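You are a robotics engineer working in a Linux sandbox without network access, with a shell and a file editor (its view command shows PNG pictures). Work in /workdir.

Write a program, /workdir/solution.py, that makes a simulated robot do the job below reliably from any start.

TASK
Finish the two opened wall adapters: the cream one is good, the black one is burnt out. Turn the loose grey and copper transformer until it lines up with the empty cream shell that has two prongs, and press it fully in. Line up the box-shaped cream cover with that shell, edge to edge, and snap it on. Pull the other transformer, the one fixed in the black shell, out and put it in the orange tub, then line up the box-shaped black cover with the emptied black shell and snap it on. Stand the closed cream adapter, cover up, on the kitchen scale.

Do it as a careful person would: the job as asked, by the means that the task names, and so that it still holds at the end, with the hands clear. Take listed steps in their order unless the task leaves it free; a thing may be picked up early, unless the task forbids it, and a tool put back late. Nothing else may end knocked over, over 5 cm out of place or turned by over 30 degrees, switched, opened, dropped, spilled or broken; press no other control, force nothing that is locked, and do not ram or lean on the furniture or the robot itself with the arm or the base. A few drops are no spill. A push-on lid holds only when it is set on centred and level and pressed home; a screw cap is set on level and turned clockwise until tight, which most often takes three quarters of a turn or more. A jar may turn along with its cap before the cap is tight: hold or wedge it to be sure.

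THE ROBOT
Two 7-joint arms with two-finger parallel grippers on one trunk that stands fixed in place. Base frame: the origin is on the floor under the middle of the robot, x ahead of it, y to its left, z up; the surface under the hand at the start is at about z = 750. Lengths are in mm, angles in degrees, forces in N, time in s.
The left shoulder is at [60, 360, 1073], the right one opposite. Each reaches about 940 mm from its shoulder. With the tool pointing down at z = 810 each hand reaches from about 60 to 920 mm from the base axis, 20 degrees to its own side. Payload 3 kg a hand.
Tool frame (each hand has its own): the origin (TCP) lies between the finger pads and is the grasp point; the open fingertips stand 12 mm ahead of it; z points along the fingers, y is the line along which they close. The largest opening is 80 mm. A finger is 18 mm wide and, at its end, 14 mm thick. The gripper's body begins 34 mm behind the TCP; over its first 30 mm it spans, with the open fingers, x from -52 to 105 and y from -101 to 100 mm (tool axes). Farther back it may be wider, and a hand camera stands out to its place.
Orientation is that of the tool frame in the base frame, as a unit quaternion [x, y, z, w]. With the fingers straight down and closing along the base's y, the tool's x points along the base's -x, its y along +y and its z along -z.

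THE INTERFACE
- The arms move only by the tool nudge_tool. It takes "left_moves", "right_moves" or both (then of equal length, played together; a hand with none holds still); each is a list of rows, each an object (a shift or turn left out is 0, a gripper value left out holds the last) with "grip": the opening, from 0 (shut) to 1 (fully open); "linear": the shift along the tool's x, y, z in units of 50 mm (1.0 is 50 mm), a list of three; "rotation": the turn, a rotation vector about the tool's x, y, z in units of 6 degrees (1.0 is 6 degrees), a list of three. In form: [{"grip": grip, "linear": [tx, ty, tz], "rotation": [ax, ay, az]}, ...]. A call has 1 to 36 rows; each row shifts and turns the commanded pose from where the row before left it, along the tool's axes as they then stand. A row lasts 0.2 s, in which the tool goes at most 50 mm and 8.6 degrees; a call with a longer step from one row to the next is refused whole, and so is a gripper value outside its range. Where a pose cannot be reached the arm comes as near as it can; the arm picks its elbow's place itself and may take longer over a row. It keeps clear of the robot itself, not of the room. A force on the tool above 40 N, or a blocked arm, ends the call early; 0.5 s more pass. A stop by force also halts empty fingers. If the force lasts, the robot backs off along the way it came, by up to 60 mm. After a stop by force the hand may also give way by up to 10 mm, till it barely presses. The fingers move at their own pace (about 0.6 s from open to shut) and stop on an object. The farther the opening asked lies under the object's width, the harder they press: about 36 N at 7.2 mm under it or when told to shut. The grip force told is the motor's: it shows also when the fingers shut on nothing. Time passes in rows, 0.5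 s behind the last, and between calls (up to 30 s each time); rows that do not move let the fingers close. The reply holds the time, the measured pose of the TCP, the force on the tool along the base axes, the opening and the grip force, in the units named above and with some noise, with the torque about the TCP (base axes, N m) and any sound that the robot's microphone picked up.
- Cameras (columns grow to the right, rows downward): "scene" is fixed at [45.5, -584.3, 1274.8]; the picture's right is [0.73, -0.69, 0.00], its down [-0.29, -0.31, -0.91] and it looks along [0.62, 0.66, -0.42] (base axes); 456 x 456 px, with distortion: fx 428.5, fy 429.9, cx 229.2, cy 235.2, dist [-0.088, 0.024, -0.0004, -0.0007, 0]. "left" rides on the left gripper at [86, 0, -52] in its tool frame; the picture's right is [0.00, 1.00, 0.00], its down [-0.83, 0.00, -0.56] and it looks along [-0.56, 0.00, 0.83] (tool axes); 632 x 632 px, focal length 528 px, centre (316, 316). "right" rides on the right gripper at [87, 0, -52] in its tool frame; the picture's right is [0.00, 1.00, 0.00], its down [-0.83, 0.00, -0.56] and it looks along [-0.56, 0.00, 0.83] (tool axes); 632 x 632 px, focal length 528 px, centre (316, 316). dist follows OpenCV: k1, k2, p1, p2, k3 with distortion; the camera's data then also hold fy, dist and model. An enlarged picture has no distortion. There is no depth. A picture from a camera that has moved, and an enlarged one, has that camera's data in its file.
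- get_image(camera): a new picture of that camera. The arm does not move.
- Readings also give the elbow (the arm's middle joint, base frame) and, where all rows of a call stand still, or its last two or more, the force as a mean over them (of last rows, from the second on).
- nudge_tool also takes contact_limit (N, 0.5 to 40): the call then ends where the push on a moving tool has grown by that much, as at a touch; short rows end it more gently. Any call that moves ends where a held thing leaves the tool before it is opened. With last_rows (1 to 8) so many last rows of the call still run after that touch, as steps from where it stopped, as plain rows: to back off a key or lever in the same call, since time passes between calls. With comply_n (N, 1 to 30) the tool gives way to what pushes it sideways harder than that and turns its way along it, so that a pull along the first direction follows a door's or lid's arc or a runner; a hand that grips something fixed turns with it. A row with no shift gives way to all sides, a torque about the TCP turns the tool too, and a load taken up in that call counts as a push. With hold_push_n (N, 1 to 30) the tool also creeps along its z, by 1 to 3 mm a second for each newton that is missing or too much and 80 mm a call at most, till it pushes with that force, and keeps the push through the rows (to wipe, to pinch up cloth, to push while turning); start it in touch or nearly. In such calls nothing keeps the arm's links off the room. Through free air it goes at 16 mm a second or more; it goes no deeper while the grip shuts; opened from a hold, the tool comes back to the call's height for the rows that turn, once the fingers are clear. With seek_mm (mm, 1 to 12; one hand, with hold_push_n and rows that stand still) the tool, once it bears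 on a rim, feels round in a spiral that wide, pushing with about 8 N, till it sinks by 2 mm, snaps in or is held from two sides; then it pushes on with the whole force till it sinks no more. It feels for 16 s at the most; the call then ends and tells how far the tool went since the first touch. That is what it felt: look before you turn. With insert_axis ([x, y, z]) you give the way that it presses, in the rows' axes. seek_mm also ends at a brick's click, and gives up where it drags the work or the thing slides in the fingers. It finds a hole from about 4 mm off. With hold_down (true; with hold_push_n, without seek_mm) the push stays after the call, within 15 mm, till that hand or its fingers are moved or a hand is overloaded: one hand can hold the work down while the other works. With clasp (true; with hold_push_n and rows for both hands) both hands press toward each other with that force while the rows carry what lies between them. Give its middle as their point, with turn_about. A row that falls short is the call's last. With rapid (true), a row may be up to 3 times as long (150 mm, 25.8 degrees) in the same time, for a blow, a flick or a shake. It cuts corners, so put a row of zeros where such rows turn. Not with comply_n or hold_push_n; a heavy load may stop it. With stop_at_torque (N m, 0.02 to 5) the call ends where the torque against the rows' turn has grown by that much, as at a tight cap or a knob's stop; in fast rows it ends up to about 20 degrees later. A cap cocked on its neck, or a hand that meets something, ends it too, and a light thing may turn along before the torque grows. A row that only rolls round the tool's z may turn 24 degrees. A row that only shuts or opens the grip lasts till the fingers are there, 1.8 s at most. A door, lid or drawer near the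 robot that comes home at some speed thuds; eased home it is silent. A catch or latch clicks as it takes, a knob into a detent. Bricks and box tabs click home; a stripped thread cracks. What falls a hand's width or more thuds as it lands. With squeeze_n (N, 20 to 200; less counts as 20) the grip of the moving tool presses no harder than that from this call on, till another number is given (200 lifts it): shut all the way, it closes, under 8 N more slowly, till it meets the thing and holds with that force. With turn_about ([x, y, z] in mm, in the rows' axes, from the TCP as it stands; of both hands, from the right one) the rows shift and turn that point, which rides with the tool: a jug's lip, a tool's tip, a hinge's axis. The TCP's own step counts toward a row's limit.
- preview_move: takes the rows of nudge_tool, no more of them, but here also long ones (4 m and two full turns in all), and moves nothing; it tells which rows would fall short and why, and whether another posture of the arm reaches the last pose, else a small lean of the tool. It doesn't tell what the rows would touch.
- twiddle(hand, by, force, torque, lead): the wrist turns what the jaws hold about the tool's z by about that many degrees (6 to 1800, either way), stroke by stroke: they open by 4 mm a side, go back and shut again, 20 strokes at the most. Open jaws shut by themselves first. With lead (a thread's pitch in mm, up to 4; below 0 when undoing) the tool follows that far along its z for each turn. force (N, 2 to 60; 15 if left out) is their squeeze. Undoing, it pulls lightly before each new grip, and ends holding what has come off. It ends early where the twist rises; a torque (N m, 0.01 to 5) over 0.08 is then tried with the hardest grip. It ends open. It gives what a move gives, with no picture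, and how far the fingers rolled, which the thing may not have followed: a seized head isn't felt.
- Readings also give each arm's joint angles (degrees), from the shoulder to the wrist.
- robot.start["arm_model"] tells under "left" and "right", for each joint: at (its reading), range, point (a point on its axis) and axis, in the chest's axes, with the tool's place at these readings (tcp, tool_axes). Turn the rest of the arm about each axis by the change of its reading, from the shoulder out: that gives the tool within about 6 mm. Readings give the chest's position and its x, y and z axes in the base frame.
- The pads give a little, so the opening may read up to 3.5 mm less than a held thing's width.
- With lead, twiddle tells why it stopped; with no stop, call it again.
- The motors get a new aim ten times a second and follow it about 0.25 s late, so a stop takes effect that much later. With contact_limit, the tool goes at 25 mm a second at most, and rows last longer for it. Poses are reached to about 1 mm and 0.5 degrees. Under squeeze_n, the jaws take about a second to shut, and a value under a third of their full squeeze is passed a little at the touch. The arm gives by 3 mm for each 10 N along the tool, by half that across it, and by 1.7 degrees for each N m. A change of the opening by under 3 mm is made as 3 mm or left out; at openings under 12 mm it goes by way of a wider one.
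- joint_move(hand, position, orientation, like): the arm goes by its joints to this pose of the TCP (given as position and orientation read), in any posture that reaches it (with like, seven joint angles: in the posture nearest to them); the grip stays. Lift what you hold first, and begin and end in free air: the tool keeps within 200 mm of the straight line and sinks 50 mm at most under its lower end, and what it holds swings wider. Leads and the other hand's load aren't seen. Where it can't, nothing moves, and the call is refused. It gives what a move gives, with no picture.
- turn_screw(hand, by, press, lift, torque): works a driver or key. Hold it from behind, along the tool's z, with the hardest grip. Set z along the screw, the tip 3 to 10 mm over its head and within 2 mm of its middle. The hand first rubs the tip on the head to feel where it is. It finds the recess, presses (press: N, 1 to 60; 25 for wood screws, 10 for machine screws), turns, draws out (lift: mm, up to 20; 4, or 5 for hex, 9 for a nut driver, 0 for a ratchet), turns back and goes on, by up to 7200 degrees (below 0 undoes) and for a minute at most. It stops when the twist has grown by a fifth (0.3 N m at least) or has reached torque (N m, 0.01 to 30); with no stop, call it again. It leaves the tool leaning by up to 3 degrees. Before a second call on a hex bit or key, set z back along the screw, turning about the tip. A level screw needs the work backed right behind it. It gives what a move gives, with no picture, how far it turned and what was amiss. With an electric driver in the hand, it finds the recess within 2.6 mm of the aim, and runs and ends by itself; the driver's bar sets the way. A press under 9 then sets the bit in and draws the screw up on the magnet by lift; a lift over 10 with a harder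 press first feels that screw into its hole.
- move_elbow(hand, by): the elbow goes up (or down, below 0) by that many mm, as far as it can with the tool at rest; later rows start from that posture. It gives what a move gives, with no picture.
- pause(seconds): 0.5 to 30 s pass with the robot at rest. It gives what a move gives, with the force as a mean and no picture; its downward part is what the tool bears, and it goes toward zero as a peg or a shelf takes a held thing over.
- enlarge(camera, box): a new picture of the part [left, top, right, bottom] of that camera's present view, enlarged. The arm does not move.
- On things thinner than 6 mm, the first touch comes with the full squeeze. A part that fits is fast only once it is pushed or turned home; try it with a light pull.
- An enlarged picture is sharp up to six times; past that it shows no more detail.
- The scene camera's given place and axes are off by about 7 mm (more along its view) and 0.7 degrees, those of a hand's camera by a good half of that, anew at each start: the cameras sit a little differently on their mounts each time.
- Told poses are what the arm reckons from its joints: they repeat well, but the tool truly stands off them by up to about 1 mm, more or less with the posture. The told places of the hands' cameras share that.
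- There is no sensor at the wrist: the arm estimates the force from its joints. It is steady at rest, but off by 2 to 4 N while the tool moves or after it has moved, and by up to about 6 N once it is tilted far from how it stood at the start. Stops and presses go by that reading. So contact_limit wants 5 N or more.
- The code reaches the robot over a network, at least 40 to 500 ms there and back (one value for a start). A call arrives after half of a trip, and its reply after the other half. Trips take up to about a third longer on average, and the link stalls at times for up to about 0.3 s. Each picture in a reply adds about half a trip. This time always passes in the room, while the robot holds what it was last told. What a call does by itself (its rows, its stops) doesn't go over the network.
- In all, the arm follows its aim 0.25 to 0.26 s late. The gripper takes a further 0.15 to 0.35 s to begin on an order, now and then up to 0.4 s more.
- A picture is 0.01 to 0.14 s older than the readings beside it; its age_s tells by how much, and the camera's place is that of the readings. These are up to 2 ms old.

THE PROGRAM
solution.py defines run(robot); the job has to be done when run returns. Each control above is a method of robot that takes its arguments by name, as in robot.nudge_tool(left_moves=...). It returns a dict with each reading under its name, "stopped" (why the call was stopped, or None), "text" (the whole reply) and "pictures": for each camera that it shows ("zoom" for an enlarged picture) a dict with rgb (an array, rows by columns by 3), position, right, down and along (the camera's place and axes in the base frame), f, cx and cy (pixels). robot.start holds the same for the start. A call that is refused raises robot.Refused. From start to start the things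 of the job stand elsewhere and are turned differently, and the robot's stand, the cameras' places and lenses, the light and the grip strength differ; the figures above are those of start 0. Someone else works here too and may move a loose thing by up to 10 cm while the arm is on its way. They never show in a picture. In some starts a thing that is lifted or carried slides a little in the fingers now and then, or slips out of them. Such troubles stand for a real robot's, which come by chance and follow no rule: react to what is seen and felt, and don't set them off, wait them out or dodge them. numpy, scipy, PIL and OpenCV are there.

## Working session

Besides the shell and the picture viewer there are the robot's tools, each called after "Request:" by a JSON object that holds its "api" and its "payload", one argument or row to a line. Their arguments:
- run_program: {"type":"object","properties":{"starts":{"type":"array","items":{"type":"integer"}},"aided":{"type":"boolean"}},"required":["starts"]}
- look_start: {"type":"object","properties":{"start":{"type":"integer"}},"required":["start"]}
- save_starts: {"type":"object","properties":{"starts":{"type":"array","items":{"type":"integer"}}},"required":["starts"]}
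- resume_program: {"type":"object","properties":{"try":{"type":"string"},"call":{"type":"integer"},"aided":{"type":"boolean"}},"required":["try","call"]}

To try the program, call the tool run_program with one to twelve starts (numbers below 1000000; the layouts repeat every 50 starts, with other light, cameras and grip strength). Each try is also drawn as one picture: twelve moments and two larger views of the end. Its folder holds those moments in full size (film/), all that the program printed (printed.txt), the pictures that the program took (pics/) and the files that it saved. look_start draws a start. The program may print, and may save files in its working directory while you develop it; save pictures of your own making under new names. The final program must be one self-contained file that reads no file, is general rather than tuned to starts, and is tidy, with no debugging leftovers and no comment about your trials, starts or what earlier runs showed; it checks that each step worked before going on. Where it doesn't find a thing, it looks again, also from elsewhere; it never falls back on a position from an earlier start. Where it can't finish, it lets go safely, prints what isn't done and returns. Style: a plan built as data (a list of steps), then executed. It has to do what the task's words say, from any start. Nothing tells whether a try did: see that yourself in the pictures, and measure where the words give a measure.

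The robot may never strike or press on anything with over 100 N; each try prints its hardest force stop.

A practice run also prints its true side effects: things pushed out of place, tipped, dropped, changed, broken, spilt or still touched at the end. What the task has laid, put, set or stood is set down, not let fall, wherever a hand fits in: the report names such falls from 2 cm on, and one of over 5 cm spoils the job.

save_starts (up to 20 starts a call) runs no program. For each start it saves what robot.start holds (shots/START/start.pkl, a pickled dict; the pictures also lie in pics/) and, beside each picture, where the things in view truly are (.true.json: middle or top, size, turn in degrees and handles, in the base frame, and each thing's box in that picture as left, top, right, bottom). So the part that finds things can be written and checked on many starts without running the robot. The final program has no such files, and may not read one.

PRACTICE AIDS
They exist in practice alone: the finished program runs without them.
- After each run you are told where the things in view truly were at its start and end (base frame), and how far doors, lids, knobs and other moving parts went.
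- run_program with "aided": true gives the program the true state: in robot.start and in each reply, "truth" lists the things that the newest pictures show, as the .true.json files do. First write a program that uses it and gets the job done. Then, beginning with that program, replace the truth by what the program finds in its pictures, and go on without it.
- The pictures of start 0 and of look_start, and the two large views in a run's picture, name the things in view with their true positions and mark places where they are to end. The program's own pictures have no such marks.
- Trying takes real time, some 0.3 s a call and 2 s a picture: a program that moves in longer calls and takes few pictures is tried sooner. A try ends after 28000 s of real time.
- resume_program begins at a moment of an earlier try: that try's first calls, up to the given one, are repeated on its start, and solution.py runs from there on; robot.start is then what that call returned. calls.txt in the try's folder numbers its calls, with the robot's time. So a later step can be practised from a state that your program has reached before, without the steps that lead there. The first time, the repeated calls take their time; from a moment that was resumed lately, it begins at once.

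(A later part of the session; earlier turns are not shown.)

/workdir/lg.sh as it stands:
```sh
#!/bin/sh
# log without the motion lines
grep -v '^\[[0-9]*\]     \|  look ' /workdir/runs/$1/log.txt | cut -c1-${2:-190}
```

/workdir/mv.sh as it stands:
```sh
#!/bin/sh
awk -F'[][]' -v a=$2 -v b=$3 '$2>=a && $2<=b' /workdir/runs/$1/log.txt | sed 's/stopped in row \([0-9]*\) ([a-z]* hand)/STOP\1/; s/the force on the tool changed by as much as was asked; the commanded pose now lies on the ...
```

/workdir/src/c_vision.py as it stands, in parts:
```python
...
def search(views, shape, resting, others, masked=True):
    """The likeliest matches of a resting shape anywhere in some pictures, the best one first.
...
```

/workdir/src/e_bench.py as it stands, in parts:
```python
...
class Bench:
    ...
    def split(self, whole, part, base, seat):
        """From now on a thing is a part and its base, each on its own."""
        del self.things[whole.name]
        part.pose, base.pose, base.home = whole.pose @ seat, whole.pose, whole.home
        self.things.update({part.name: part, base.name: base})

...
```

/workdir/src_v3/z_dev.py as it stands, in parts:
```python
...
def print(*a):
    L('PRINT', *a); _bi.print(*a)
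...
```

Request:
{"api": "run_program", "payload": {
  "starts": [33,36,37,38,35,29,31,50,51,52,53,55],
  "aided": true
}}

```text
start 33: the program ran to its end; ended at 491 s after 299 calls; force stops 1, the hardest at 76 N; side effects: none; picture: runs/034_start33/film.png
truly, at the start (base frame, mm): adapter transformer middle [479.0, -17.0, 769.0], turned 60.0 degrees; cream adapter shell top [499.0, -361.0, 753.0], turned 151.0 degrees; wall adapter middle [503.0, -371.0, 761.0], turned 151.0 degrees; adapter transformer middle [608.0, 23.0, 772.0], turned -90.0 degrees; copper tub middle [614.0, 322.0, 782.0], turned -177.0 degrees; wall adapter middle [607.0, 28.0, 761.0], turned -90.0 degrees; kitchen scale pan top [838.0, 50.0, 768.0], turned -90.0 degrees; adapter cover middle [600.0, 170.0, 765.0], turned -90.0 degrees; adapter cover middle [620.0, -370.0, 765.0], turned -90.0 degrees; small copper coil middle [645.0, 283.0, 760.0], turned -179.0 degrees; kitchen scale tare button middle [734.0, -5.0, 769.0], slid to -0.0 (shut 0.0, open 2.0); kitchen scale middle [820.0, 50.0, 759.0], turned -90.0 degrees
truly, at the end (base frame, mm): cream adapter shell top [836.0, 50.0, 771.0], turned -119.0 degrees; wall adapter middle [846.0, 54.0, 779.0], turned -119.0 degrees; adapter transformer middle [609.0, 351.0, 773.0], turned 4.0 degrees; copper tub middle [614.0, 322.0, 782.0], turned -177.0 degrees; wall adapter middle [607.0, 29.0, 761.0], turned -88.0 degrees; kitchen scale pan top [838.0, 50.0, 768.0], turned -90.0 degrees
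truly, parts that move: kitchen scale tare button slides from 0 (shut) to 2 (open) mm: -0 at the start, -0 to -0 on the way, -0 at the end
All steps are done.
calls 299 pics 62 robot s 491.1 real s 754

start 36: the program ran to its end; ended at 673 s after 371 calls; force stops 1, the hardest at 40 N; side effects: none; picture: runs/034_start36/film.png
truly, at the start (base frame, mm): adapter transformer middle [591.0, -222.0, 769.0], turned -130.0 degrees; cream adapter shell top [689.0, -263.0, 753.0], turned -94.0 degrees; wall adapter middle [696.0, -256.0, 761.0], turned -94.0 degrees; adapter transformer middle [558.0, 73.0, 772.0], turned -90.0 degrees; copper tub middle [780.0, 310.0, 782.0], turned -88.0 degrees; wall adapter middle [557.0, 78.0, 761.0], turned -90.0 degrees; kitchen scale pan top [788.0, 100.0, 768.0], turned -90.0 degrees; adapter cover middle [550.0, 220.0, 765.0], turned -90.0 degrees; adapter cover middle [570.0, -320.0, 765.0], turned -90.0 degrees; kitchen scale tare button middle [684.0, 45.0, 769.0], slid to -0.0 (shut 0.0, open 2.0); kitchen scale middle [770.0, 100.0, 759.0], turned -90.0 degrees; bundled power cord middle [718.0, -102.0, 763.0], turned -90.0 degrees
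truly, at the end (base frame, mm): cream adapter shell top [786.0, 103.0, 771.0], turned -61.0 degrees; wall adapter middle [787.0, 113.0, 779.0], turned -61.0 degrees; adapter transformer middle [754.0, 316.0, 773.0], turned 2.0 degrees; copper tub middle [780.0, 310.0, 782.0], turned -88.0 degrees; wall adapter middle [557.0, 78.0, 761.0], turned -91.0 degrees; kitchen scale pan top [788.0, 100.0, 768.0], turned -90.0 degrees
truly, parts that move: kitchen scale tare button slides from 0 (shut) to 2 (open) mm: -0 at the start, -0 to -0 on the way, -0 at the end
Trouble (press the loose transformer into the cream shell): the loose transformer slipped out of the fingers.
Trouble (snap the cream cover on): the cream cover slipped out of the fingers.
FAULT cream cover (557.7 -298.4 803.7 y-27.5 l86.5)
Trouble (snap the cream cover on): the cream cover does not come to rest at the right height.
All steps are done.
calls 371 pics 79 robot s 672.4 real s 1028

start 37: the program ran to its end; ended at 497 s after 193 calls; force stops 0; side effects: none; picture: runs/034_start37/film.png
truly, at the start (base frame, mm): adapter transformer middle [561.0, -75.0, 769.0], turned -157.0 degrees; cream adapter shell top [457.0, -218.0, 753.0], turned -89.0 degrees; wall adapter middle [463.0, -210.0, 761.0], turned -89.0 degrees; adapter transformer middle [608.0, 73.0, 772.0], turned -90.0 degrees; copper tub middle [830.0, 310.0, 782.0], turned -88.0 degrees; wall adapter middle [607.0, 78.0, 761.0], turned -90.0 degrees; kitchen scale pan top [838.0, 100.0, 768.0], turned -90.0 degrees; adapter cover middle [600.0, 220.0, 765.0], turned -90.0 degrees; adapter cover middle [620.0, -320.0, 765.0], turned -90.0 degrees; kitchen scale tare button middle [734.0, 45.0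, 769.0], slid to -0.0 (shut 0.0, open 2.0); kitchen scale middle [820.0, 100.0, 759.0], turned -90.0 degrees; small copper coil middle [870.0, 340.0, 760.0], turned -90.0 degrees; bundled power cord middle [768.0, -103.0, 763.0], turned -90.0 degrees
truly, at the end (base frame, mm): adapter transformer middle [461.0, -216.0, 769.0], turned -149.0 degrees; cream adapter shell top [503.0, -400.0, 3.0], turned 115.0 degrees; wall adapter middle [501.0, -410.0, 11.0], turned 115.0 degrees; adapter transformer middle [608.0, 73.0, 772.0], turned -90.0 degrees; copper tub middle [830.0, 310.0, 782.0], turned -88.0 degrees; wall adapter middle [607.0, 78.0, 761.0], turned -90.0 degrees; kitchen scale pan top [838.0, 100.0, 768.0], turned -90.0 degrees; adapter cover middle [620.0, -320.0, 765.0], turned -90.0 degrees; adapter cover middle [600.0, 220.0, 765.0], turned -90.0 degrees
truly, parts that move: kitchen scale tare button slides from 0 (shut) to 2 (open) mm: -0 at the start, -0 to -0 on the way, -0 at the end
FAULT loose transformer (447.1 -203.5 810.7 y-96.0 l0.1)
Trouble (press the loose transformer into the cream shell): the loose transformer slipped out of the fingers.
Trouble (press the loose transformer into the cream shell): the loose transformer slipped out of the fingers.
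Trouble (press the loose transformer into the cream shell): the loose transformer slipped out of the fingers.
FAULT loose transformer (455.7 -197.6 806.7 y-49.0 l0.2)
Trouble (press the loose transformer into the cream shell): the loose transformer slipped out of the fingers.
Trouble (press the loose transformer into the cream shell): the cream shell is not to be seen.
Trouble (press the loose transformer into the cream shell): the cream shell is not to be seen.
Trouble (press the loose transformer into the cream shell): the fingers cannot get round the cream shell.
Trouble (press the loose transformer into the cream shell): the fingers cannot get round the cream shell.
Not done: press the loose transformer into the cream shell; snap the cream cover on; pull the transformer out of the black shell; put that transformer in the orange tub; snap the black cover on; stand the black adapter as it stood; stand the cream adapter on the scale; take the hands away.
calls 193 pics 67 robot s 496.9 real s 1024

start 38: the program ran to its end; ended at 658 s after 325 calls; force stops 0; side effects: none; picture: runs/034_start38/film.png
truly, at the start (base frame, mm): adapter transformer middle [427.0, -37.0, 769.0], turned 96.0 degrees; cream adapter shell top [547.0, -54.0, 753.0], turned 8.0 degrees; wall adapter middle [538.0, -49.0, 761.0], turned 8.0 degrees; adapter transformer middle [558.0, 73.0, 772.0], turned -90.0 degrees; copper tub middle [780.0, 310.0, 782.0], turned -88.0 degrees; wall adapter middle [557.0, 78.0, 761.0], turned -90.0 degrees; kitchen scale pan top [788.0, 100.0, 768.0], turned -90.0 degrees; adapter cover middle [550.0, 220.0, 765.0], turned -90.0 degrees; adapter cover middle [570.0, -320.0, 765.0], turned -90.0 degrees; bundled power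 cord middle [718.0, -102.0, 763.0], turned -90.0 degrees; kitchen scale tare button middle [684.0, 45.0, 769.0], slid to -0.0 (shut 0.0, open 2.0); power lead middle [814.0, -51.0, 767.0]; gold cable connector middle [823.0, -322.0, 756.0], turned -167.0 degrees; cord strain relief middle [869.0, -47.0, 818.0], turned -81.0 degrees; kitchen scale middle [770.0, 100.0, 759.0], turned -90.0 degrees; antenna cable end middle [860.0, -305.0, 761.0]
truly, at the end (base frame, mm): cream adapter shell top [789.0, 99.0, 771.0], turned 29.0 degrees; wall adapter middle [778.0, 101.0, 779.0], turned 29.0 degrees; adapter transformer middle [755.0, 316.0, 773.0], turned 2.0 degrees; copper tub middle [780.0, 310.0, 782.0], turned -88.0 degrees; wall adapter middle [556.0, 79.0, 761.0], turned -89.0 degrees
truly, parts that move: kitchen scale tare button slides from 0 (shut) to 2 (open) mm: -0 at the start, -0 to -0 on the way, -0 at the end
FAULT cream cover (568.7 -300.9 810.5 y-83.7 l0.3)
Trouble (snap the cream cover on): the cream cover slipped out of the fingers.
Trouble (pull the transformer out of the black shell): the open black adapter slipped out of the fingers.
FAULT cream adapter (754.5 77.8 820.1 y26.9 l0.2)
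Trouble (stand the cream adapter on the scale): the cream adapter slipped out of the fingers.
All steps are done.
calls 325 pics 69 robot s 657.9 real s 943

start 35: the program ran to its end; ended at 1222 s after 343 calls; force stops 0; side effects: adapter/cap on the floor; picture: runs/034_start35/film.png
truly, at the start (base frame, mm): adapter transformer middle [551.0, -96.0, 769.0], turned -99.0 degrees; cream adapter shell top [500.0, -254.0, 753.0], turned 85.0 degrees; wall adapter middle [493.0, -262.0, 761.0], turned 85.0 degrees; adapter transformer middle [608.0, 73.0, 772.0], turned -90.0 degrees; copper tub middle [830.0, 310.0, 782.0], turned -88.0 degrees; wall adapter middle [607.0, 78.0, 761.0], turned -90.0 degrees; kitchen scale pan top [838.0, 100.0, 768.0], turned -90.0 degrees; adapter cover middle [600.0, 220.0, 765.0], turned -90.0 degrees; adapter cover middle [620.0, -320.0, 765.0], turned -90.0 degrees; bundled power cord middle [768.0, -103.0, 763.0], turned -90.0 degrees; kitchen scale tare button middle [734.0, 45.0, 769.0], slid to -0.0 (shut 0.0, open 2.0)
truly, at the end (base frame, mm): adapter transformer middle [492.0, -256.0, 773.0], turned 85.0 degrees; cream adapter shell top [500.0, -254.0, 753.0], turned 85.0 degrees; wall adapter middle [493.0, -261.0, 761.0], turned 85.0 degrees; adapter transformer middle [608.0, 73.0, 772.0], turned -90.0 degrees; copper tub middle [830.0, 310.0, 782.0], turned -88.0 degrees; wall adapter middle [607.0, 78.0, 761.0], turned -90.0 degrees; kitchen scale pan top [838.0, 100.0, 768.0], turned -90.0 degrees; adapter cover middle [600.0, 220.0, 765.0], turned -90.0 degrees
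truly, parts that move: kitchen scale tare button slides from 0 (shut) to 2 (open) mm: -0 at the start, -0 to -0 on the way, -0 at the end
FAULT cream cover (494.0 -260.1 830.9 y64.3 l0.3)
Trouble (snap the cream cover on): the cream cover slipped out of the fingers.
FAULT cream cover (477.8 -253.4 832.5 y85.2 l0.4)
Trouble (snap the cream cover on): the cream cover slipped out of the fingers.
Trouble (snap the cream cover on): the cream cover is not to be seen.
Trouble (snap the cream cover on): the cream cover is not to be seen.
Trouble (snap the cream cover on): the fingers did not get hold of the cream cover.
Trouble (snap the cream cover on): the cream cover is not to be seen.
Trouble (snap the cream cover on): the cream cover is not to be seen.
Trouble (snap the cream cover on): the cream cover is not to be seen.
Not done: snap the cream cover on; pull the transformer out of the black shell; put that transformer in the orange tub; snap the black cover on; stand the black adapter as it stood; stand the cream adapter on the scale; take the hands away.
calls 343 pics 122 robot s 1221.9 real s 2017

start 29: the program ran to its end; ended at 442 s after 263 calls; force stops 0; side effects: none; picture: runs/034_start29/film.png
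truly, at the start (base frame, mm): adapter transformer middle [583.0, -23.0, 769.0], turned 115.0 degrees; cream adapter shell top [437.0, -100.0, 753.0], turned -144.0 degrees; wall adapter middle [447.0, -101.0, 761.0], turned -144.0 degrees; adapter transformer middle [558.0, 123.0, 772.0], turned -90.0 degrees; copper tub middle [780.0, 360.0, 782.0], turned -88.0 degrees; wall adapter middle [557.0, 128.0, 761.0], turned -90.0 degrees; kitchen scale pan top [788.0, 150.0, 768.0], turned -90.0 degrees; adapter cover middle [570.0, -270.0, 765.0], turned -90.0 degrees; bundled power cord middle [718.0, -52.0, 763.0], turned -90.0 degrees; adapter cover middle [550.0, 270.0, 765.0], turned -90.0 degrees; gold cable connector middle [823.0, -272.0, 756.0], turned -167.0 degrees; kitchen scale tare button middle [684.0, 95.0, 769.0], slid to -0.0 (shut 0.0, open 2.0); power lead middle [814.0, -1.0, 767.0]; antenna cable end middle [860.0, -255.0, 761.0]; cord strain relief middle [869.0, 3.0, 818.0], turned -81.0 degrees
truly, at the end (base frame, mm): cream adapter shell top [789.0, 151.0, 771.0], turned -104.0 degrees; wall adapter middle [797.0, 157.0, 779.0], turned -104.0 degrees; adapter transformer middle [729.0, 338.0, 773.0], turned -4.0 degrees; copper tub middle [780.0, 360.0, 782.0], turned -88.0 degrees; wall adapter middle [556.0, 129.0, 761.0], turned -90.0 degrees; kitchen scale pan top [788.0, 150.0, 768.0], turned -90.0 degrees
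truly, parts that move: kitchen scale tare button slides from 0 (shut) to 2 (open) mm: -0 at the start, -0 to -0 on the way, -0 at the end
FAULT burnt transformer (733.9 331.1 831.4 y-4.9 l0.3)
Trouble (put that transformer in the orange tub): the burnt transformer slipped out of the fingers.
All steps are done.
calls 263 pics 57 robot s 442.1 real s 693

start 31: the program ran to its end; ended at 672 s after 315 calls; force stops 2, the hardest at 104 N; side effects: none; picture: runs/034_start31/film.png
truly, at the start (base frame, mm): adapter transformer middle [546.0, -77.0, 769.0], turned -124.0 degrees; cream adapter shell top [473.0, -269.0, 753.0], turned 138.0 degrees; wall adapter middle [475.0, -279.0, 761.0], turned 138.0 degrees; adapter transformer middle [608.0, 73.0, 772.0], turned -90.0 degrees; copper tub middle [830.0, 310.0, 782.0], turned -88.0 degrees; wall adapter middle [607.0, 78.0, 761.0], turned -90.0 degrees; kitchen scale pan top [838.0, 100.0, 768.0], turned -90.0 degrees; adapter cover middle [600.0, 220.0, 765.0], turned -90.0 degrees; adapter cover middle [620.0, -320.0, 765.0], turned -90.0 degrees; kitchen scale tare button middle [734.0, 45.0, 769.0], slid to -0.0 (shut 0.0, open 2.0); kitchen scale middle [820.0, 100.0, 759.0], turned -90.0 degrees
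truly, at the end (base frame, mm): cream adapter shell top [839.0, 102.0, 771.0], turned -122.0 degrees; wall adapter middle [849.0, 106.0, 779.0], turned -122.0 degrees; adapter transformer middle [805.0, 317.0, 773.0], turned 2.0 degrees; copper tub middle [830.0, 310.0, 782.0], turned -88.0 degrees; wall adapter middle [607.0, 79.0, 761.0], turned -90.0 degrees
truly, parts that move: kitchen scale tare button slides from 0 (shut) to 2 (open) mm: -0 at the start, -0 to -0 on the way, -0 at the end
Trouble (press the loose transformer into the cream shell): the loose transformer slipped out of the fingers.
FAULT loose transformer (480.3 -259.6 803.0 y137.4 l0.5)
Trouble (press the loose transformer into the cream shell): the loose transformer slipped out of the fingers.
FAULT burnt transformer (672.4 150.2 832.2 y-24.6 l0.2)
Trouble (put that transformer in the orange tub): the burnt transformer slipped out of the fingers.
All steps are done.
calls 315 pics 70 robot s 671.2 real s 1003

start 50: the program ran to its end; ended at 389 s after 230 calls; force stops 0; side effects: black adapter was pushed out of place; picture: runs/034_start50/film.png
truly, at the start (base frame, mm): adapter transformer middle [555.0, -201.0, 769.0], turned 115.0 degrees; cream adapter shell top [477.0, -69.0, 753.0], turned -89.0 degrees; wall adapter middle [483.0, -61.0, 761.0], turned -89.0 degrees; adapter transformer middle [608.0, 23.0, 772.0], turned -90.0 degrees; copper tub middle [830.0, 260.0, 782.0], turned -88.0 degrees; wall adapter middle [607.0, 28.0, 761.0], turned -90.0 degrees; kitchen scale pan top [838.0, 50.0, 768.0], turned -90.0 degrees; adapter cover middle [620.0, -370.0, 765.0], turned -90.0 degrees; adapter cover middle [600.0, 170.0, 765.0], turned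 -90.0 degrees; bundled power cord middle [768.0, -152.0, 763.0], turned -90.0 degrees; gold cable connector middle [873.0, -372.0, 756.0], turned -167.0 degrees
truly, at the end (base frame, mm): cream adapter shell top [476.0, -68.0, 753.0], turned -89.0 degrees; wall adapter middle [482.0, -60.0, 761.0], turned -89.0 degrees; adapter transformer middle [805.0, 266.0, 773.0], turned 2.0 degrees; copper tub middle [830.0, 260.0, 782.0], turned -88.0 degrees; wall adapter middle [599.0, 30.0, 761.0], turned -25.0 degrees; kitchen scale pan top [838.0, 50.0, 768.0], turned -90.0 degrees
truly, parts that move: kitchen scale tare button slides from 0 (shut) to 2 (open) mm: -0 at the start, -0 to -0 on the way, -0 at the end
FAULT cream cover (488.2 -67.7 821.5 y-88.9 l0.3)
Trouble (snap the cream cover on): the cream cover slipped out of the fingers.
FAULT black cover (598.0 119.5 803.2 y-70.2 l0.3)
Trouble (snap the black cover on): the black cover slipped out of the fingers.
Trouble (snap the black cover on): the fingers cannot get round the black cover.
Trouble (snap the black cover on): the fingers cannot get round the black cover.
Trouble (snap the black cover on): the fingers cannot get round the black cover.
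Trouble (snap the black cover on): the fingers cannot get round the black cover.
Trouble (snap the black cover on): the fingers cannot get round the black cover.
Trouble (snap the black cover on): the fingers cannot get round the black cover.
Trouble (snap the black cover on): the fingers cannot get round the black cover.
Not done: snap the black cover on; stand the black adapter as it stood; stand the cream adapter on the scale; take the hands away.
calls 230 pics 52 robot s 388.6 real s 658

start 51: the program ran to its end; ended at 698 s after 358 calls; force stops 0; side effects: none; picture: runs/034_start51/film.png
truly, at the start (base frame, mm): adapter transformer middle [461.0, -262.0, 769.0], turned 6.0 degrees; cream adapter shell top [660.0, -116.0, 753.0], turned 17.0 degrees; wall adapter middle [650.0, -112.0, 761.0], turned 17.0 degrees; adapter transformer middle [608.0, 73.0, 772.0], turned -90.0 degrees; copper tub middle [830.0, 310.0, 782.0], turned -88.0 degrees; wall adapter middle [607.0, 78.0, 761.0], turned -90.0 degrees; kitchen scale pan top [838.0, 100.0, 768.0], turned -90.0 degrees; adapter cover middle [620.0, -320.0, 765.0], turned -90.0 degrees; adapter cover middle [600.0, 220.0, 765.0], turned -90.0 degrees; kitchen scale tare button middle [734.0, 45.0, 769.0], slid to -0.0 (shut 0.0, open 2.0); bundled power cord middle [768.0, -103.0, 763.0], turned -90.0 degrees; small copper coil middle [870.0, 340.0, 760.0], turned -90.0 degrees; kitchen scale middle [820.0, 100.0, 759.0], turned -90.0 degrees; gold cable connector middle [873.0, -322.0, 756.0], turned -167.0 degrees; boards tub middle [834.0, 500.0, 782.0], turned -92.0 degrees; antenna cable end middle [910.0, -305.0, 761.0]
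truly, at the end (base frame, mm): cream adapter shell top [838.0, 100.0, 771.0], turned 60.0 degrees; wall adapter middle [829.0, 96.0, 779.0], turned 60.0 degrees; adapter transformer middle [805.0, 316.0, 773.0], turned 2.0 degrees; copper tub middle [830.0, 310.0, 782.0], turned -88.0 degrees; wall adapter middle [607.0, 79.0, 761.0], turned -89.0 degrees; kitchen scale pan top [838.0, 100.0, 768.0], turned -90.0 degrees
truly, parts that move: kitchen scale tare button slides from 0 (shut) to 2 (open) mm: -0 at the start, -0 to -0 on the way, -0 at the end
FAULT loose transformer (611.1 -135.1 807.5 y14.2 l0.1)
Trouble (press the loose transformer into the cream shell): the loose transformer slipped out of the fingers.
FAULT loose transformer (662.5 -95.4 810.8 y6.2 l0.2)
Trouble (press the loose transformer into the cream shell): the loose transformer slipped out of the fingers.
All steps are done.
calls 358 pics 73 robot s 697.7 real s 1110

start 52: the program ran to its end; ended at 727 s after 395 calls; force stops 1, the hardest at 40 N; side effects: none; picture: runs/034_start52/film.png
truly, at the start (base frame, mm): adapter transformer middle [494.0, 26.0, 769.0], turned 61.0 degrees; cream adapter shell top [723.0, -378.0, 753.0], turned -178.0 degrees; wall adapter middle [731.0, -384.0, 761.0], turned -178.0 degrees; adapter transformer middle [608.0, 23.0, 772.0], turned -90.0 degrees; copper tub middle [830.0, 260.0, 782.0], turned -88.0 degrees; wall adapter middle [607.0, 28.0, 761.0], turned -90.0 degrees; kitchen scale pan top [838.0, 50.0, 768.0], turned -90.0 degrees; adapter cover middle [620.0, -370.0, 765.0], turned -90.0 degrees; adapter cover middle [600.0, 170.0, 765.0], turned -90.0 degrees; bundled power cord middle [768.0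, -152.0, 763.0], turned -90.0 degrees
truly, at the end (base frame, mm): cream adapter shell top [839.0, 50.0, 771.0], turned -119.0 degrees; wall adapter middle [849.0, 53.0, 779.0], turned -119.0 degrees; adapter transformer middle [804.0, 266.0, 773.0], turned 2.0 degrees; copper tub middle [830.0, 260.0, 782.0], turned -88.0 degrees; wall adapter middle [606.0, 29.0, 761.0], turned -90.0 degrees
truly, parts that move: kitchen scale tare button slides from 0 (shut) to 2 (open) mm: -0 at the start, -0 to -0 on the way, -0 at the end
Trouble (press the loose transformer into the cream shell): the loose transformer slipped out of the fingers.
FAULT cream cover (723.1 -389.1 821.1 y-178.0 l0.6)
Trouble (snap the cream cover on): the cream cover slipped out of the fingers.
FAULT black cover (596.3 8.0 823.9 y-38.6 l1.1)
Trouble (snap the black cover on): the black cover slipped out of the fingers.
Trouble (snap the black cover on): the black cover could not be brought to its place.
All steps are done.
calls 395 pics 88 robot s 727.2 real s 1138

start 53: the program ran to its end; ended at 660 s after 372 calls; force stops 0; side effects: none; picture: runs/034_start53/film.png
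truly, at the start (base frame, mm): adapter transformer middle [438.0, -121.0, 769.0], turned -154.0 degrees; cream adapter shell top [692.0, -280.0, 753.0], turned 3.0 degrees; wall adapter middle [684.0, -274.0, 761.0], turned 3.0 degrees; adapter transformer middle [558.0, 73.0, 772.0], turned -90.0 degrees; copper tub middle [780.0, 310.0, 782.0], turned -88.0 degrees; wall adapter middle [557.0, 78.0, 761.0], turned -90.0 degrees; kitchen scale pan top [788.0, 100.0, 768.0], turned -90.0 degrees; adapter cover middle [550.0, 220.0, 765.0], turned -90.0 degrees; kitchen scale tare button middle [684.0, 45.0, 769.0], slid to -0.0 (shut 0.0, open 2.0); kitchen scale middle [770.0, 100.0, 759.0], turned -90.0 degrees; adapter cover middle [570.0, -320.0, 765.0], turned -90.0 degrees; small copper coil middle [820.0, 340.0, 760.0], turned -90.0 degrees; bundled power cord middle [718.0, -102.0, 763.0], turned -90.0 degrees; gold cable connector middle [823.0, -322.0, 756.0], turned -167.0 degrees; cord strain relief middle [869.0, -47.0, 818.0], turned -81.0 degrees; antenna cable end middle [860.0, -305.0, 761.0]
truly, at the end (base frame, mm): cream adapter shell top [787.0, 98.0, 771.0], turned 29.0 degrees; wall adapter middle [777.0, 100.0, 779.0], turned 29.0 degrees; adapter transformer middle [754.0, 316.0, 773.0], turned 2.0 degrees; copper tub middle [780.0, 310.0, 782.0], turned -88.0 degrees; wall adapter middle [556.0, 79.0, 761.0], turned -90.0 degrees; kitchen scale pan top [788.0, 100.0, 768.0], turned -90.0 degrees
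truly, parts that move: kitchen scale tare button slides from 0 (shut) to 2 (open) mm: -0 at the start, -0 to -0 on the way, -0 at the end
Trouble (press the loose transformer into the cream shell): the loose transformer slipped out of the fingers.
FAULT black cover (550.6 71.2 809.1 y-54.1 l0.4)
Trouble (snap the black cover on): the black cover slipped out of the fingers.
FAULT cream adapter (757.8 -16.5 806.2 y-30.5 l2.0)
Trouble (stand the cream adapter on the scale): the cream adapter slipped out of the fingers.
FAULT cream adapter (742.3 63.0 804.6 y-18.3 l0.3)
Trouble (stand the cream adapter on the scale): the cream adapter slipped out of the fingers.
All steps are done.
calls 372 pics 78 robot s 660.0 real s 996

start 55: the program ran to its end; ended at 387 s after 259 calls; force stops 0; side effects: none; picture: runs/034_start55/film.png
truly, at the start (base frame, mm): adapter transformer middle [737.0, -241.0, 769.0], turned -165.0 degrees; cream adapter shell top [524.0, -165.0, 753.0], turned 55.0 degrees; wall adapter middle [514.0, -168.0, 761.0], turned 55.0 degrees; adapter transformer middle [608.0, 123.0, 772.0], turned -90.0 degrees; copper tub middle [830.0, 360.0, 782.0], turned -88.0 degrees; wall adapter middle [607.0, 128.0, 761.0], turned -90.0 degrees; kitchen scale pan top [838.0, 150.0, 768.0], turned -90.0 degrees; adapter cover middle [620.0, -270.0, 765.0], turned -90.0 degrees; adapter cover middle [600.0, 270.0, 765.0], turned -90.0 degrees; bundled power cord middle [768.0, -53.0, 763.0], turned -90.0 degrees; gold cable connector middle [873.0, -272.0, 756.0], turned -167.0 degrees; antenna cable end middle [910.0, -255.0, 761.0]; antenna lead middle [957.0, -246.0, 774.0]; kitchen scale tare button middle [734.0, 95.0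, 769.0], slid to -0.0 (shut 0.0, open 2.0); coiled antenna cable middle [957.0, -220.0, 762.0], turned -90.0 degrees; power lead middle [864.0, -1.0, 767.0]
truly, at the end (base frame, mm): cream adapter shell top [841.0, 148.0, 771.0], turned 90.0 degrees; wall adapter middle [834.0, 140.0, 779.0], turned 90.0 degrees; adapter transformer middle [806.0, 366.0, 773.0], turned 2.0 degrees; copper tub middle [830.0, 360.0, 782.0], turned -88.0 degrees; wall adapter middle [607.0, 129.0, 761.0], turned -90.0 degrees; kitchen scale pan top [838.0, 150.0, 768.0], turned -90.0 degrees
truly, parts that move: kitchen scale tare button slides from 0 (shut) to 2 (open) mm: -0 at the start, -0 to -0 on the way, -0 at the end
All steps are done.
calls 259 pics 57 robot s 386.6 real s 620
```

```bash
cd /workdir; for s in 31 33 36 52; do echo == $s; grep -B4 -A2 "force.* [0-9]* N\|force on the tool exceeded\|above" runs/034_start$s/log.txt | grep -v "^--" | sed 's/stopped in row \([0-9]*\) ([a-z]* hand)/STOP\1/; s/the force on the tool changed by as much as was asked; the commanded pose now lies on the row.s line, as far [a-z ]*/touch/' | cut -c1-230; done
```

```text
== 31
[65]   look right v027
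[65]   REC v027 loose transformer True (540.8 -75.1 750.0 y-121.7 l0.0) moved 0.4 0.1 ERR(0.6 0.5 0.0 y0.3) tilt0 0.85/0.9 0.74/0.9 0.1s
[66]     r 1  (540.9 -74.4 824.5 y148.0 l0.0) F [-0.3, -0.4, -0.3] w 57.5 j7 -97.0 
[67]     r 1 8 (540.4 -75.2 788.9 y148.5 l0.0) F [-1.3, -0.5, -1.9] w 57.5 j7 -94.9 
[68]     r 1  (540.1 -75.3 789.6 y148.5 l0.0) F [-1.2, -0.5, -1.1] w 43.4 j7 -94.9 ['STOP1: the force on the tool passed its limit at 40 N (the readings are from after the stop); the commanded pose is now the measured one']
[69]     r 1  (540.1 -75.3 789.6 y148.5 l0.0) F [-1.1, 0.4, -1.5] w 43.4 j7 -95.0 
[70]     r 2  (540.5 -75.7 828.8 y148.5 l0.1) F [-0.6, -1.1, -4.6] w 43.4 j7 -97.9 
[106]     r 9 6 (473.6 -268.7 804.8 y48.2 l0.3) F [-0.5, 0.3, 1.8] w 0.0 j7 -21.7 ["STOP6: touch"]
[107]     r 1 30 (473.7 -268.7 804.7 y48.2 l0.2) F [-1.4, 0.2, 5.9] w 0.0 j7 -21.6 
[108]     r 1 30 (473.6 -268.5 804.7 y48.2 l0.2) F [-0.4, -0.4, 5.6] w 0.0 j7 -21.4 
[109]     r 1 30 (473.8 -268.5 804.6 y48.2 l0.3) F [-2.8, -0.4, 11.5] w 0.0 j7 -21.5 
[110]     r 1 30 (472.7 -268.8 804.0 y48.2 l0.2) F [0.8, 0.9, 1.0] w 7.2 j7 -21.2 ['heard: snap', 'STOP1: the force on the tool passed its limit at 104 N (the readings are from after the stop); the commanded pose is now the measur
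[111]     r 2  (473.7 -268.7 869.3 y48.2 l0.2) F [0.6, -0.6, -1.6] w 0.0 j7 -34.1 
[112]     r 1  (473.8 -268.5 869.5 y48.2 l0.3) F [0.2, -0.3, -1.5] w 79.8 j7 -33.9 
== 33
[71]     r 1 30 (499.3 -361.0 804.4 y60.7 l0.1) F [-2.0, 2.5, 6.8] w 0.0 j7 -56.0 
[72]     r 1 30 (499.8 -361.5 804.4 y60.6 l0.3) F [-2.1, 1.7, 5.4] w 0.0 j7 -56.0 
[73]     r 1 30 (499.8 -361.5 804.4 y60.6 l0.2) F [-2.3, 1.6, 9.8] w 0.0 j7 -55.9 
[74]     r 1 30 (499.7 -361.4 804.3 y60.7 l0.1) F [-1.2, 0.9, 12.0] w 0.0 j7 -55.8 
[75]     r 1 30 (499.4 -361.0 803.7 y60.5 l0.0) F [-0.4, -1.4, -0.6] w 9.9 j7 -55.4 ['heard: snap', 'STOP1: the force on the tool passed its limit at 76 N (the readings are from after the stop); the commanded pose is now the measu
[76]     r 2  (499.5 -361.6 868.0 y60.5 l0.2) F [-0.5, -1.2, -1.2] w 0.0 j7 -59.4 
[77]     r 1  (499.5 -361.4 868.3 y60.5 l0.2) F [1.3, -1.5, -1.1] w 79.9 j7 -59.4 
== 36
[96]     r 1 30 (689.0 -264.6 804.9 y-3.9 l0.2) F [-0.3, -2.2, 13.5] w 0.0 j7 12.4 
[97]     r 1 30 (689.1 -264.7 804.8 y-3.9 l0.2) F [-3.3, -1.5, 17.9] w 0.0 j7 12.3 
[98]     r 1 30 (689.0 -264.7 804.7 y-3.9 l0.4) F [-1.2, -1.6, 20.8] w 0.0 j7 12.3 
[99]     r 1 30 (689.1 -264.7 804.7 y-3.9 l0.3) F [-2.9, -2.2, 24.9] w 0.0 j7 12.3 
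[100]     r 1 30 (688.8 -263.9 804.5 y-3.9 l0.0) F [-0.5, -1.6, 0.3] w 0.0 j7 12.4 ['heard: snap', 'STOP1: the force on the tool passed its limit at 40 N (the readings are from after the stop); the commanded pose is now the measur
[101]     r 2  (689.0 -264.0 868.8 y-3.9 l0.3) F [1.1, -1.2, -2.4] w 0.0 j7 12.5 
[102]     r 1  (689.1 -263.9 869.0 y-3.9 l0.2) F [1.4, -0.9, -1.9] w 79.9 j7 12.4 
== 52
[50]   look right v023
[50]   REC v023 loose transformer True (501.5 25.8 750.0 y60.9 l0.0) moved 0.7 0.1 ERR(0.5 1.3 0.0 y-0.1) tilt0 0.87/0.9 0.73/0.9 0.1s
[51]     r 1  (501.3 25.9 824.3 y-29.3 l0.3) F [0.6, -0.4, 1.5] w 58.0 j7 72.1 
[52]     r 1 8 (501.7 25.6 788.5 y-28.8 l0.2) F [-0.5, 0.1, 1.0] w 58.0 j7 72.4 
[53]     r 1  (501.3 25.3 789.3 y-28.9 l0.4) F [0.9, 1.9, 1.2] w 43.7 j7 72.5 ['STOP1: the force on the tool passed its limit at 40 N (the readings are from after the stop); the commanded pose is now the measured one']
[54]     r 1  (501.3 25.2 789.3 y-28.9 l0.3) F [0.6, 1.7, 1.3] w 43.7 j7 72.5 
[55]     r 3  (501.4 25.3 837.3 y-28.9 l0.3) F [1.1, 0.5, -1.9] w 43.7 j7 72.1 
```

```bash
cd /workdir && cat p3.py; head -c 1500 p2.py; cat > t29.py <<'E'
import glob,re
for f in sorted(glob.glob('runs/02[2-6]*/log.txt')+glob.glob('runs/03[2-9]*/log.txt')):
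    step=''
    for l in open(f):
        if 'STEP' in l: step=l.split('STEP')[1][:28]
        m=re.search(r'passed its limit at (\d+) N',l)
        if m: print(f[5:-8],l.split()[0],step,m[1],'snap' if 'snap' in l else '', re.search(r' w \S+',l)[0], l.split()[2:4])
E
python t29.py
```

```text
def _run(robot):
    w, hand = resumed(robot, '026_start16', 22)
    def st(tag):
        r = robot.pause(seconds=0.5); hand.read(r); print(tag, _f(hand.pose), r['right_joint angles'], r['right_elbow'])
    st('begin')
    s0 = pickle.load(open('/workdir/shots/0/start.pkl', 'rb')); print(s0['arm_model']['right']['range'], s0['arm_model']['right']['axis'])
    def row(a, b):
        s = invert(a) @ b
        return {"linear": (s[:3, 3] / 50).tolist(), "rotation": (rotation_vector(s) / 6).tolist()}
    T = shift(245.1, -216.7, 750) @ turn(z=-80.2); g = T @ shift(z=39) @ pointing_down(90, 15); hov = g @ shift(z=-65)
    for k in range(2):
        try: hand.move(hov)
        except Trouble as t: print(t)
        st('hover')
    print(robot.preview_move(right_moves=[row(hand.pose, g)])['text'])
    for by in (100, -50):
        r = robot.move_elbow(hand='right', by=by); print([l for l in r['text'].splitlines() if not l.startswith(('left_', 'right_', 'chest'))]); st('elbow')
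        print(robot.preview_move(right_moves=[row(hand.pose, g)])['text'])
    r = robot.joint_move(hand='right', position=hov[:3, 3].tolist(), orientation=Rotation.from_matrix(hov[:3, :3]).as_quat().tolist(), like=[5, 2, 0, 112, 0, 66, 5]); st('joint')
    print(robot.preview_move(right_moves=[row(hand.pose, g)])['text'])
def _run(robot):
    w, hand = resumed(robot, '026_start33', 27)
    a = w.bench.things['open cream adapter']
    import re, collections
    res = collections.defaultdict(list); phase = ['']
    call0 = w.arms.call
    def spy(c, **kw):
        r = call0(c, **kw); m = re.search(r'limit at (\d+)', r['text'])
        if c == 'nudge_tool' and phase[0]: res[phase[0]].append(int(m.group(1)) if m else 0)
        return r
    w.arms.call = spy
    for k in range(36):
        name, yaw = [('slow', -90), ('fast', -90), ('slow45', -45)][k % 3]
        top = a.pose @ shift(z=3 + 38 + 12.5) @ pointing_down(yaw, 0)
        phase[0] = ''
        w.travel(hand, shift(z=60) @ top)
        if k % 3 == 0: w.recognise(hand.look(), a)
        top = a.pose @ shift(z=3 + 38 + 12.5) @ pointing_down(yaw, 0)
        if k == 0: hand.set_opening(0)
        hand.move(shift(z=4) @ top)
        u = hand.force
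        phase[0] = 'touch%d' % yaw
        hand.move(shift(z=-14) @ top, pace=2, touch=6)
        spot = hand.pose[:2, 3]
        for i in range(6):
            felt = hand.force - u
            if felt[2] > 19: break
            phase[0] = 'load%d' % yaw
            hand.move(shift(*spot - hand.pose[:2, 3] + felt[:2] / 4, max((felt[2] - 24) / 2.8, -5)) @ hand.pose, touch=30)
        phase[0] = name
        rows = [{'linear': [0, 0, -0.99]}] if name == 'fast' else [{'linear': [0, 0, -0.2]}] * 4
        hand.command(rows)
        phase[0] = ''
        hand.move(shift(z=40) @ top)
    for k, v in res.i023_start2 [78]  press the loose transformer 40   w 0.0 ['7', '(722.5']
023_start7 [75]  press the loose transformer 51 snap  w 10.0 ['1', '30']
023_start7 [76]  press the loose transformer 40   w 0.0 ['1', '30']
023_start7 [77]  press the loose transformer 40   w 0.0 ['1', '30']
023_start7 [78]  press the loose transformer 56   w 0.0 ['1', '30']
023_start8 [174]  put that transformer in the 40   w 47.9 ['1', '(449.6']
026_start10 [79]  press the loose transformer 64   w 0.0 ['7', '(379.6']
026_start26 [76]  press the loose transformer 45   w 1.8 ['7', '(464.2']
026_start33 [53]  press the loose transformer 40   w 43.6 ['1', '(486.4']
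026_start33 [78]  press the loose transformer 72   w 9.9 ['7', '(498.7']
026_start33 [79]  press the loose transformer 40   w 0.0 ['7', '(499.2']
026_start39 [74]  press the loose transformer 40   w 0.0 ['1', '30']
026_start6 [77]  press the loose transformer 58   w 0.0 ['7', '(483.4']
032_start12 [126]  press the loose transformer 62 snap  w 0.0 ['1', '30']
032_start12 [127]  press the loose transformer 40   w 0.0 ['2', '(533.5']
032_start16 [139]  snap the cream cover on t 2 51   w 0.0 ['1', '30']
032_start20 [53]  press the loose transformer 40   w 43.6 ['1', '(487.6']
032_start39 [172]  put that transformer in the 40   w 43.6 ['1', '(446.6']
033_start34 [172]  put that transformer in the 40   w 47.4 ['1', '(448.3']
034_start31 [68]  press the loose transformer 40   w 43.4 ['1', '(540.1']
034_start31 [110]  press the loose transformer 104 snap  w 7.2 ['1', '30']
034_start33 [75]  press the loose transformer 76 snap  w 9.9 ['1', '30']
034_start36 [100]  press the loose transformer 40 snap  w 0.0 ['1', '30']
034_start52 [53]  press the loose transformer 40   w 43.7 ['1', '(501.3']
```

```bash
cd /workdir && ./lg.sh 034_start37 165 | sed -n '/FAULT/,$p' | grep -v "STEP" | sed -n '17,32p'; echo; ./lg.sh 034_start35 165 | sed -n '/FAULT/,$p' | grep -v STEP| sed -n '6,18p'; echo; ./lg.sh 034_start50 165 | sed -n '/FAULT black/,$p' | head -7
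```

```text
[102]   ANY [34, 35] loose transformer True (502.5 -197.9 750.0 y-50.4 l0.0) side 0 lean 0 propped False ERR(-0.6 0.1 0.0 y-0.4) tilt0 0.92/0.9 0.91/0.9 0.91/0.9 0.8
[104]   ANY [36] loose transformer True (502.6 -197.7 749.3 y-50.4 l0.0) side 0 lean 0 propped True ERR(-0.7 0.3 -0.7 y-0.4) tilt0 0.87/0.9 0.86/0.9 0.86/0.9 0.82/0.
[107]   REC v037 loose transformer True (502.6 -197.3 749.1 y-50.3 l0.2) moved 0.4 0.2 ERR(-1.0 0.6 -0.9 y-0.3) tilt0 0.89/0.9 0.74/0.9 0.1s
[113] PRINT FAULT loose transformer (455.7 -197.6 806.7 y-49.0 l0.2)
[116] PRINT Trouble (press the loose transformer into the cream shell): the loose transformer slipped out of the fingers.
[121]   REC v038 cream shell False (423.5 -212.3 750.0 y-48.1 l0.0) moved 0.0 0.0 ERR(282.3 -177.0 0.0 y41.9) tilt0 0.03/0.9 0.07/0.9 0.03/0.9 0.01/0.9 0.02/0.9 0.02
[121]   ANY [38, 39] loose transformer True (497.8 -269.2 787.9 y-42.5 l0.0) side 5 lean 180 propped False TRUE [([506.0, -266.0, 769.0], 138.0, 180)] mid [ 497.8 -2
[123]   ANY [40] loose transformer True (499.8 -267.9 750.1 y-42.8 l3.7) side 0 lean 4 propped True ERR(0.3 13.5 0.1 y179.2) tilt180 0.90/0.9 0.84/0.9 0.83/0.9 0.83/
[126]   REC v041 loose transformer True (500.9 -266.0 749.8 y-42.4 l5.1) moved 2.2 1.5 ERR(0.8 11.4 -0.2 y179.6) tilt180 0.77/0.9 0.66/0.9 0.1s
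[133]   LOAD v042 loose transformer change [0. 0. 0.] [-0. -0.  0.] ERR(-1.7 12.5 -0.5 y178.9) tilt173 0.45/0.9 0.47/0.9 0.46/0.9 0.44/0.9 0.21/0.8 0.47/0.8 0.23/0.8
[133]   REC v042 cream shell False (423.5 -212.3 750.0 y-48.1 l0.0) moved 0.0 0.0 ERR(282.3 -177.0 0.0 y41.9) tilt0 0.04/0.9 0.03/0.8 0.02/0.9 -0.01/0.9 -0.02/0.9 0.
[135]   REC v043 cream shell False (423.5 -212.3 750.0 y-48.1 l0.0) moved 0.0 0.0 ERR(282.3 -177.0 0.0 y41.9) tilt0 0.03/0.6 0.03/0.7 0.01/0.8 0.05/0.7 -0.00/0.6 0.0
[137]   REC v044 cream shell False (423.5 -212.3 750.0 y-48.1 l0.0) moved 0.0 0.0 ERR(282.3 -177.0 0.0 y41.9) tilt0 0.00/0.6 0.02/0.6 0.00/0.7 -0.01/0.5 0.02/0.4 -0.
[137] PRINT Trouble (press the loose transformer into the cream shell): the cream shell is not to be seen.
[139]   LOAD v045 loose transformer change [0. 0. 0.] [-0.  0. -0.] ERR(-1.4 11.8 -0.5 y179.2) tilt173 0.45/0.9 0.41/0.9 0.40/0.9 0.33/0.8 0.58/0.8 0.54/0.7 0.37/0.8
[146]   REC v046 loose transformer True (461.6 -224.2 750.0 y30.5 l0.0) moved 4.5 0.5 ERR(0.7 15.4 0.0 y179.5) tilt180 0.80/0.9 0.68/0.9 0.2s

[101]   REC v032 cream cover True (460.2 -375.8 780.1 y57.3 l0.1) moved 0.8 0.1  0.74/1.0 0.73/1.0 0.42/1.0 0.39/1.0 0.34/1.0 0.43/1.0 0.74/1.0 0.40/1.0 0.36/1.0 0.4
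[109]   LOAD v033 cream cover change [-0.2 -2.3  1. ] [-0.1  0.4 -0. ] TRUE [([639.0, -310.0, 826.0], 0.0, 94)] mid [ 639.5 -310.3  825.1] 0.87/0.8
[116]   REC v034 cream cover True (639.6 -295.6 790.9 y179.8 l86.5) moved 0.8 0.2 TRUE [([639.0, -310.0, 790.0], 0.0, 94)] mid [ 639.5 -310.7  790. ] 0.84/1.0 0.84/1
[121]   REC v035 cream cover True (639.0 -296.4 790.9 y179.8 l86.5) moved 0.9 0.0 TRUE [([639.0, -310.0, 790.0], 0.0, 94)] mid [ 639.  -311.4  790. ] 0.74/1.0 0.49/1
[129]   LOAD v036 cream cover change [-0.2 -0.4 -1.7] [0.  0.2 0. ] ERR(0.7 0.2 0.9 y0.2) tilt0 0.96/0.8
[136]   REC v037 cream cover True (639.9 -309.5 750.0 y0.1 l0.0) moved 0.5 0.1 ERR(-0.1 0.5 0.0 y0.1) tilt0 0.96/1.0 0.73/1.0 0.1s
[139]   REC v038 cream cover True (639.8 -309.2 750.0 y0.1 l0.0) moved 0.3 0.0 ERR(-0.2 0.8 0.0 y0.1) tilt0 0.92/1.0 0.72/1.0 0.1s
[145] PRINT FAULT cream cover (477.8 -253.4 832.5 y85.2 l0.4)
[148] PRINT Trouble (snap the cream cover on): the cream cover slipped out of the fingers.
[153]   REC v039 open cream adapter True (499.6 -254.4 750.0 y85.1 l0.0) moved 0.5 0.1 ERR(-0.9 0.5 0.0 y0.1) tilt0 0.92/0.9 0.77/0.9 0.2s
[153]   ANY [39, 40] cream cover False (477.8 -253.1 832.5 y85.2 l0.4) side 0 lean 0 propped False ERR(473.1 -122.2 82.5 y175.2) tilt0 0.92/0.2 0.92/0.2 0.92/0.2 0.9
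[170]   ANY [41, 42, 43, 44, 45, 46, 47, 48] cream cover False (477.8 -253.1 832.5 y85.2 l0.4) side 0 lean 0 propped False ERR(473.1 -122.2 82.5 y175.2) tilt0 0.76/0
[170] PRINT Trouble (snap the cream cover on): the cream cover is not to be seen.

[219] PRINT FAULT black cover (598.0 119.5 803.2 y-70.2 l0.3)
[222] PRINT Trouble (snap the black cover on): the black cover slipped out of the fingers.
[222] STEP snap the black cover on t 354.5 cpu 58
[227]   REC v050 black shell True (601.8 22.3 750.0 y-24.6 l0.2) moved 3.2 0.1 ERR(-2.2 0.7 0.0 y0.4) tilt0 0.64/0.9 0.54/0.9 0.35/0.9 0.53/0.9 0.53/0.9 0.33/0.9 0.6
[227]   ANY [50, 51] black cover True (762.2 138.0 810.5 y78.8 l86.6) side 1 lean 93 propped True TRUE [] mid [762.3 153.  809.6] 0.85/1.0 0.82/1.0 0.82/1.0 0.82/1.0
[229]   ANY [52] black cover True (818.1 138.1 790.7 y-89.9 l86.3) side 4 lean 94 propped True TRUE [] mid [818.1 153.1 789.7] 0.77/0.9 0.74/1.0 0.73/1.0 0.71/1.0 0.
[229] PRINT Trouble (snap the black cover on): the fingers cannot get round the black cover.
```

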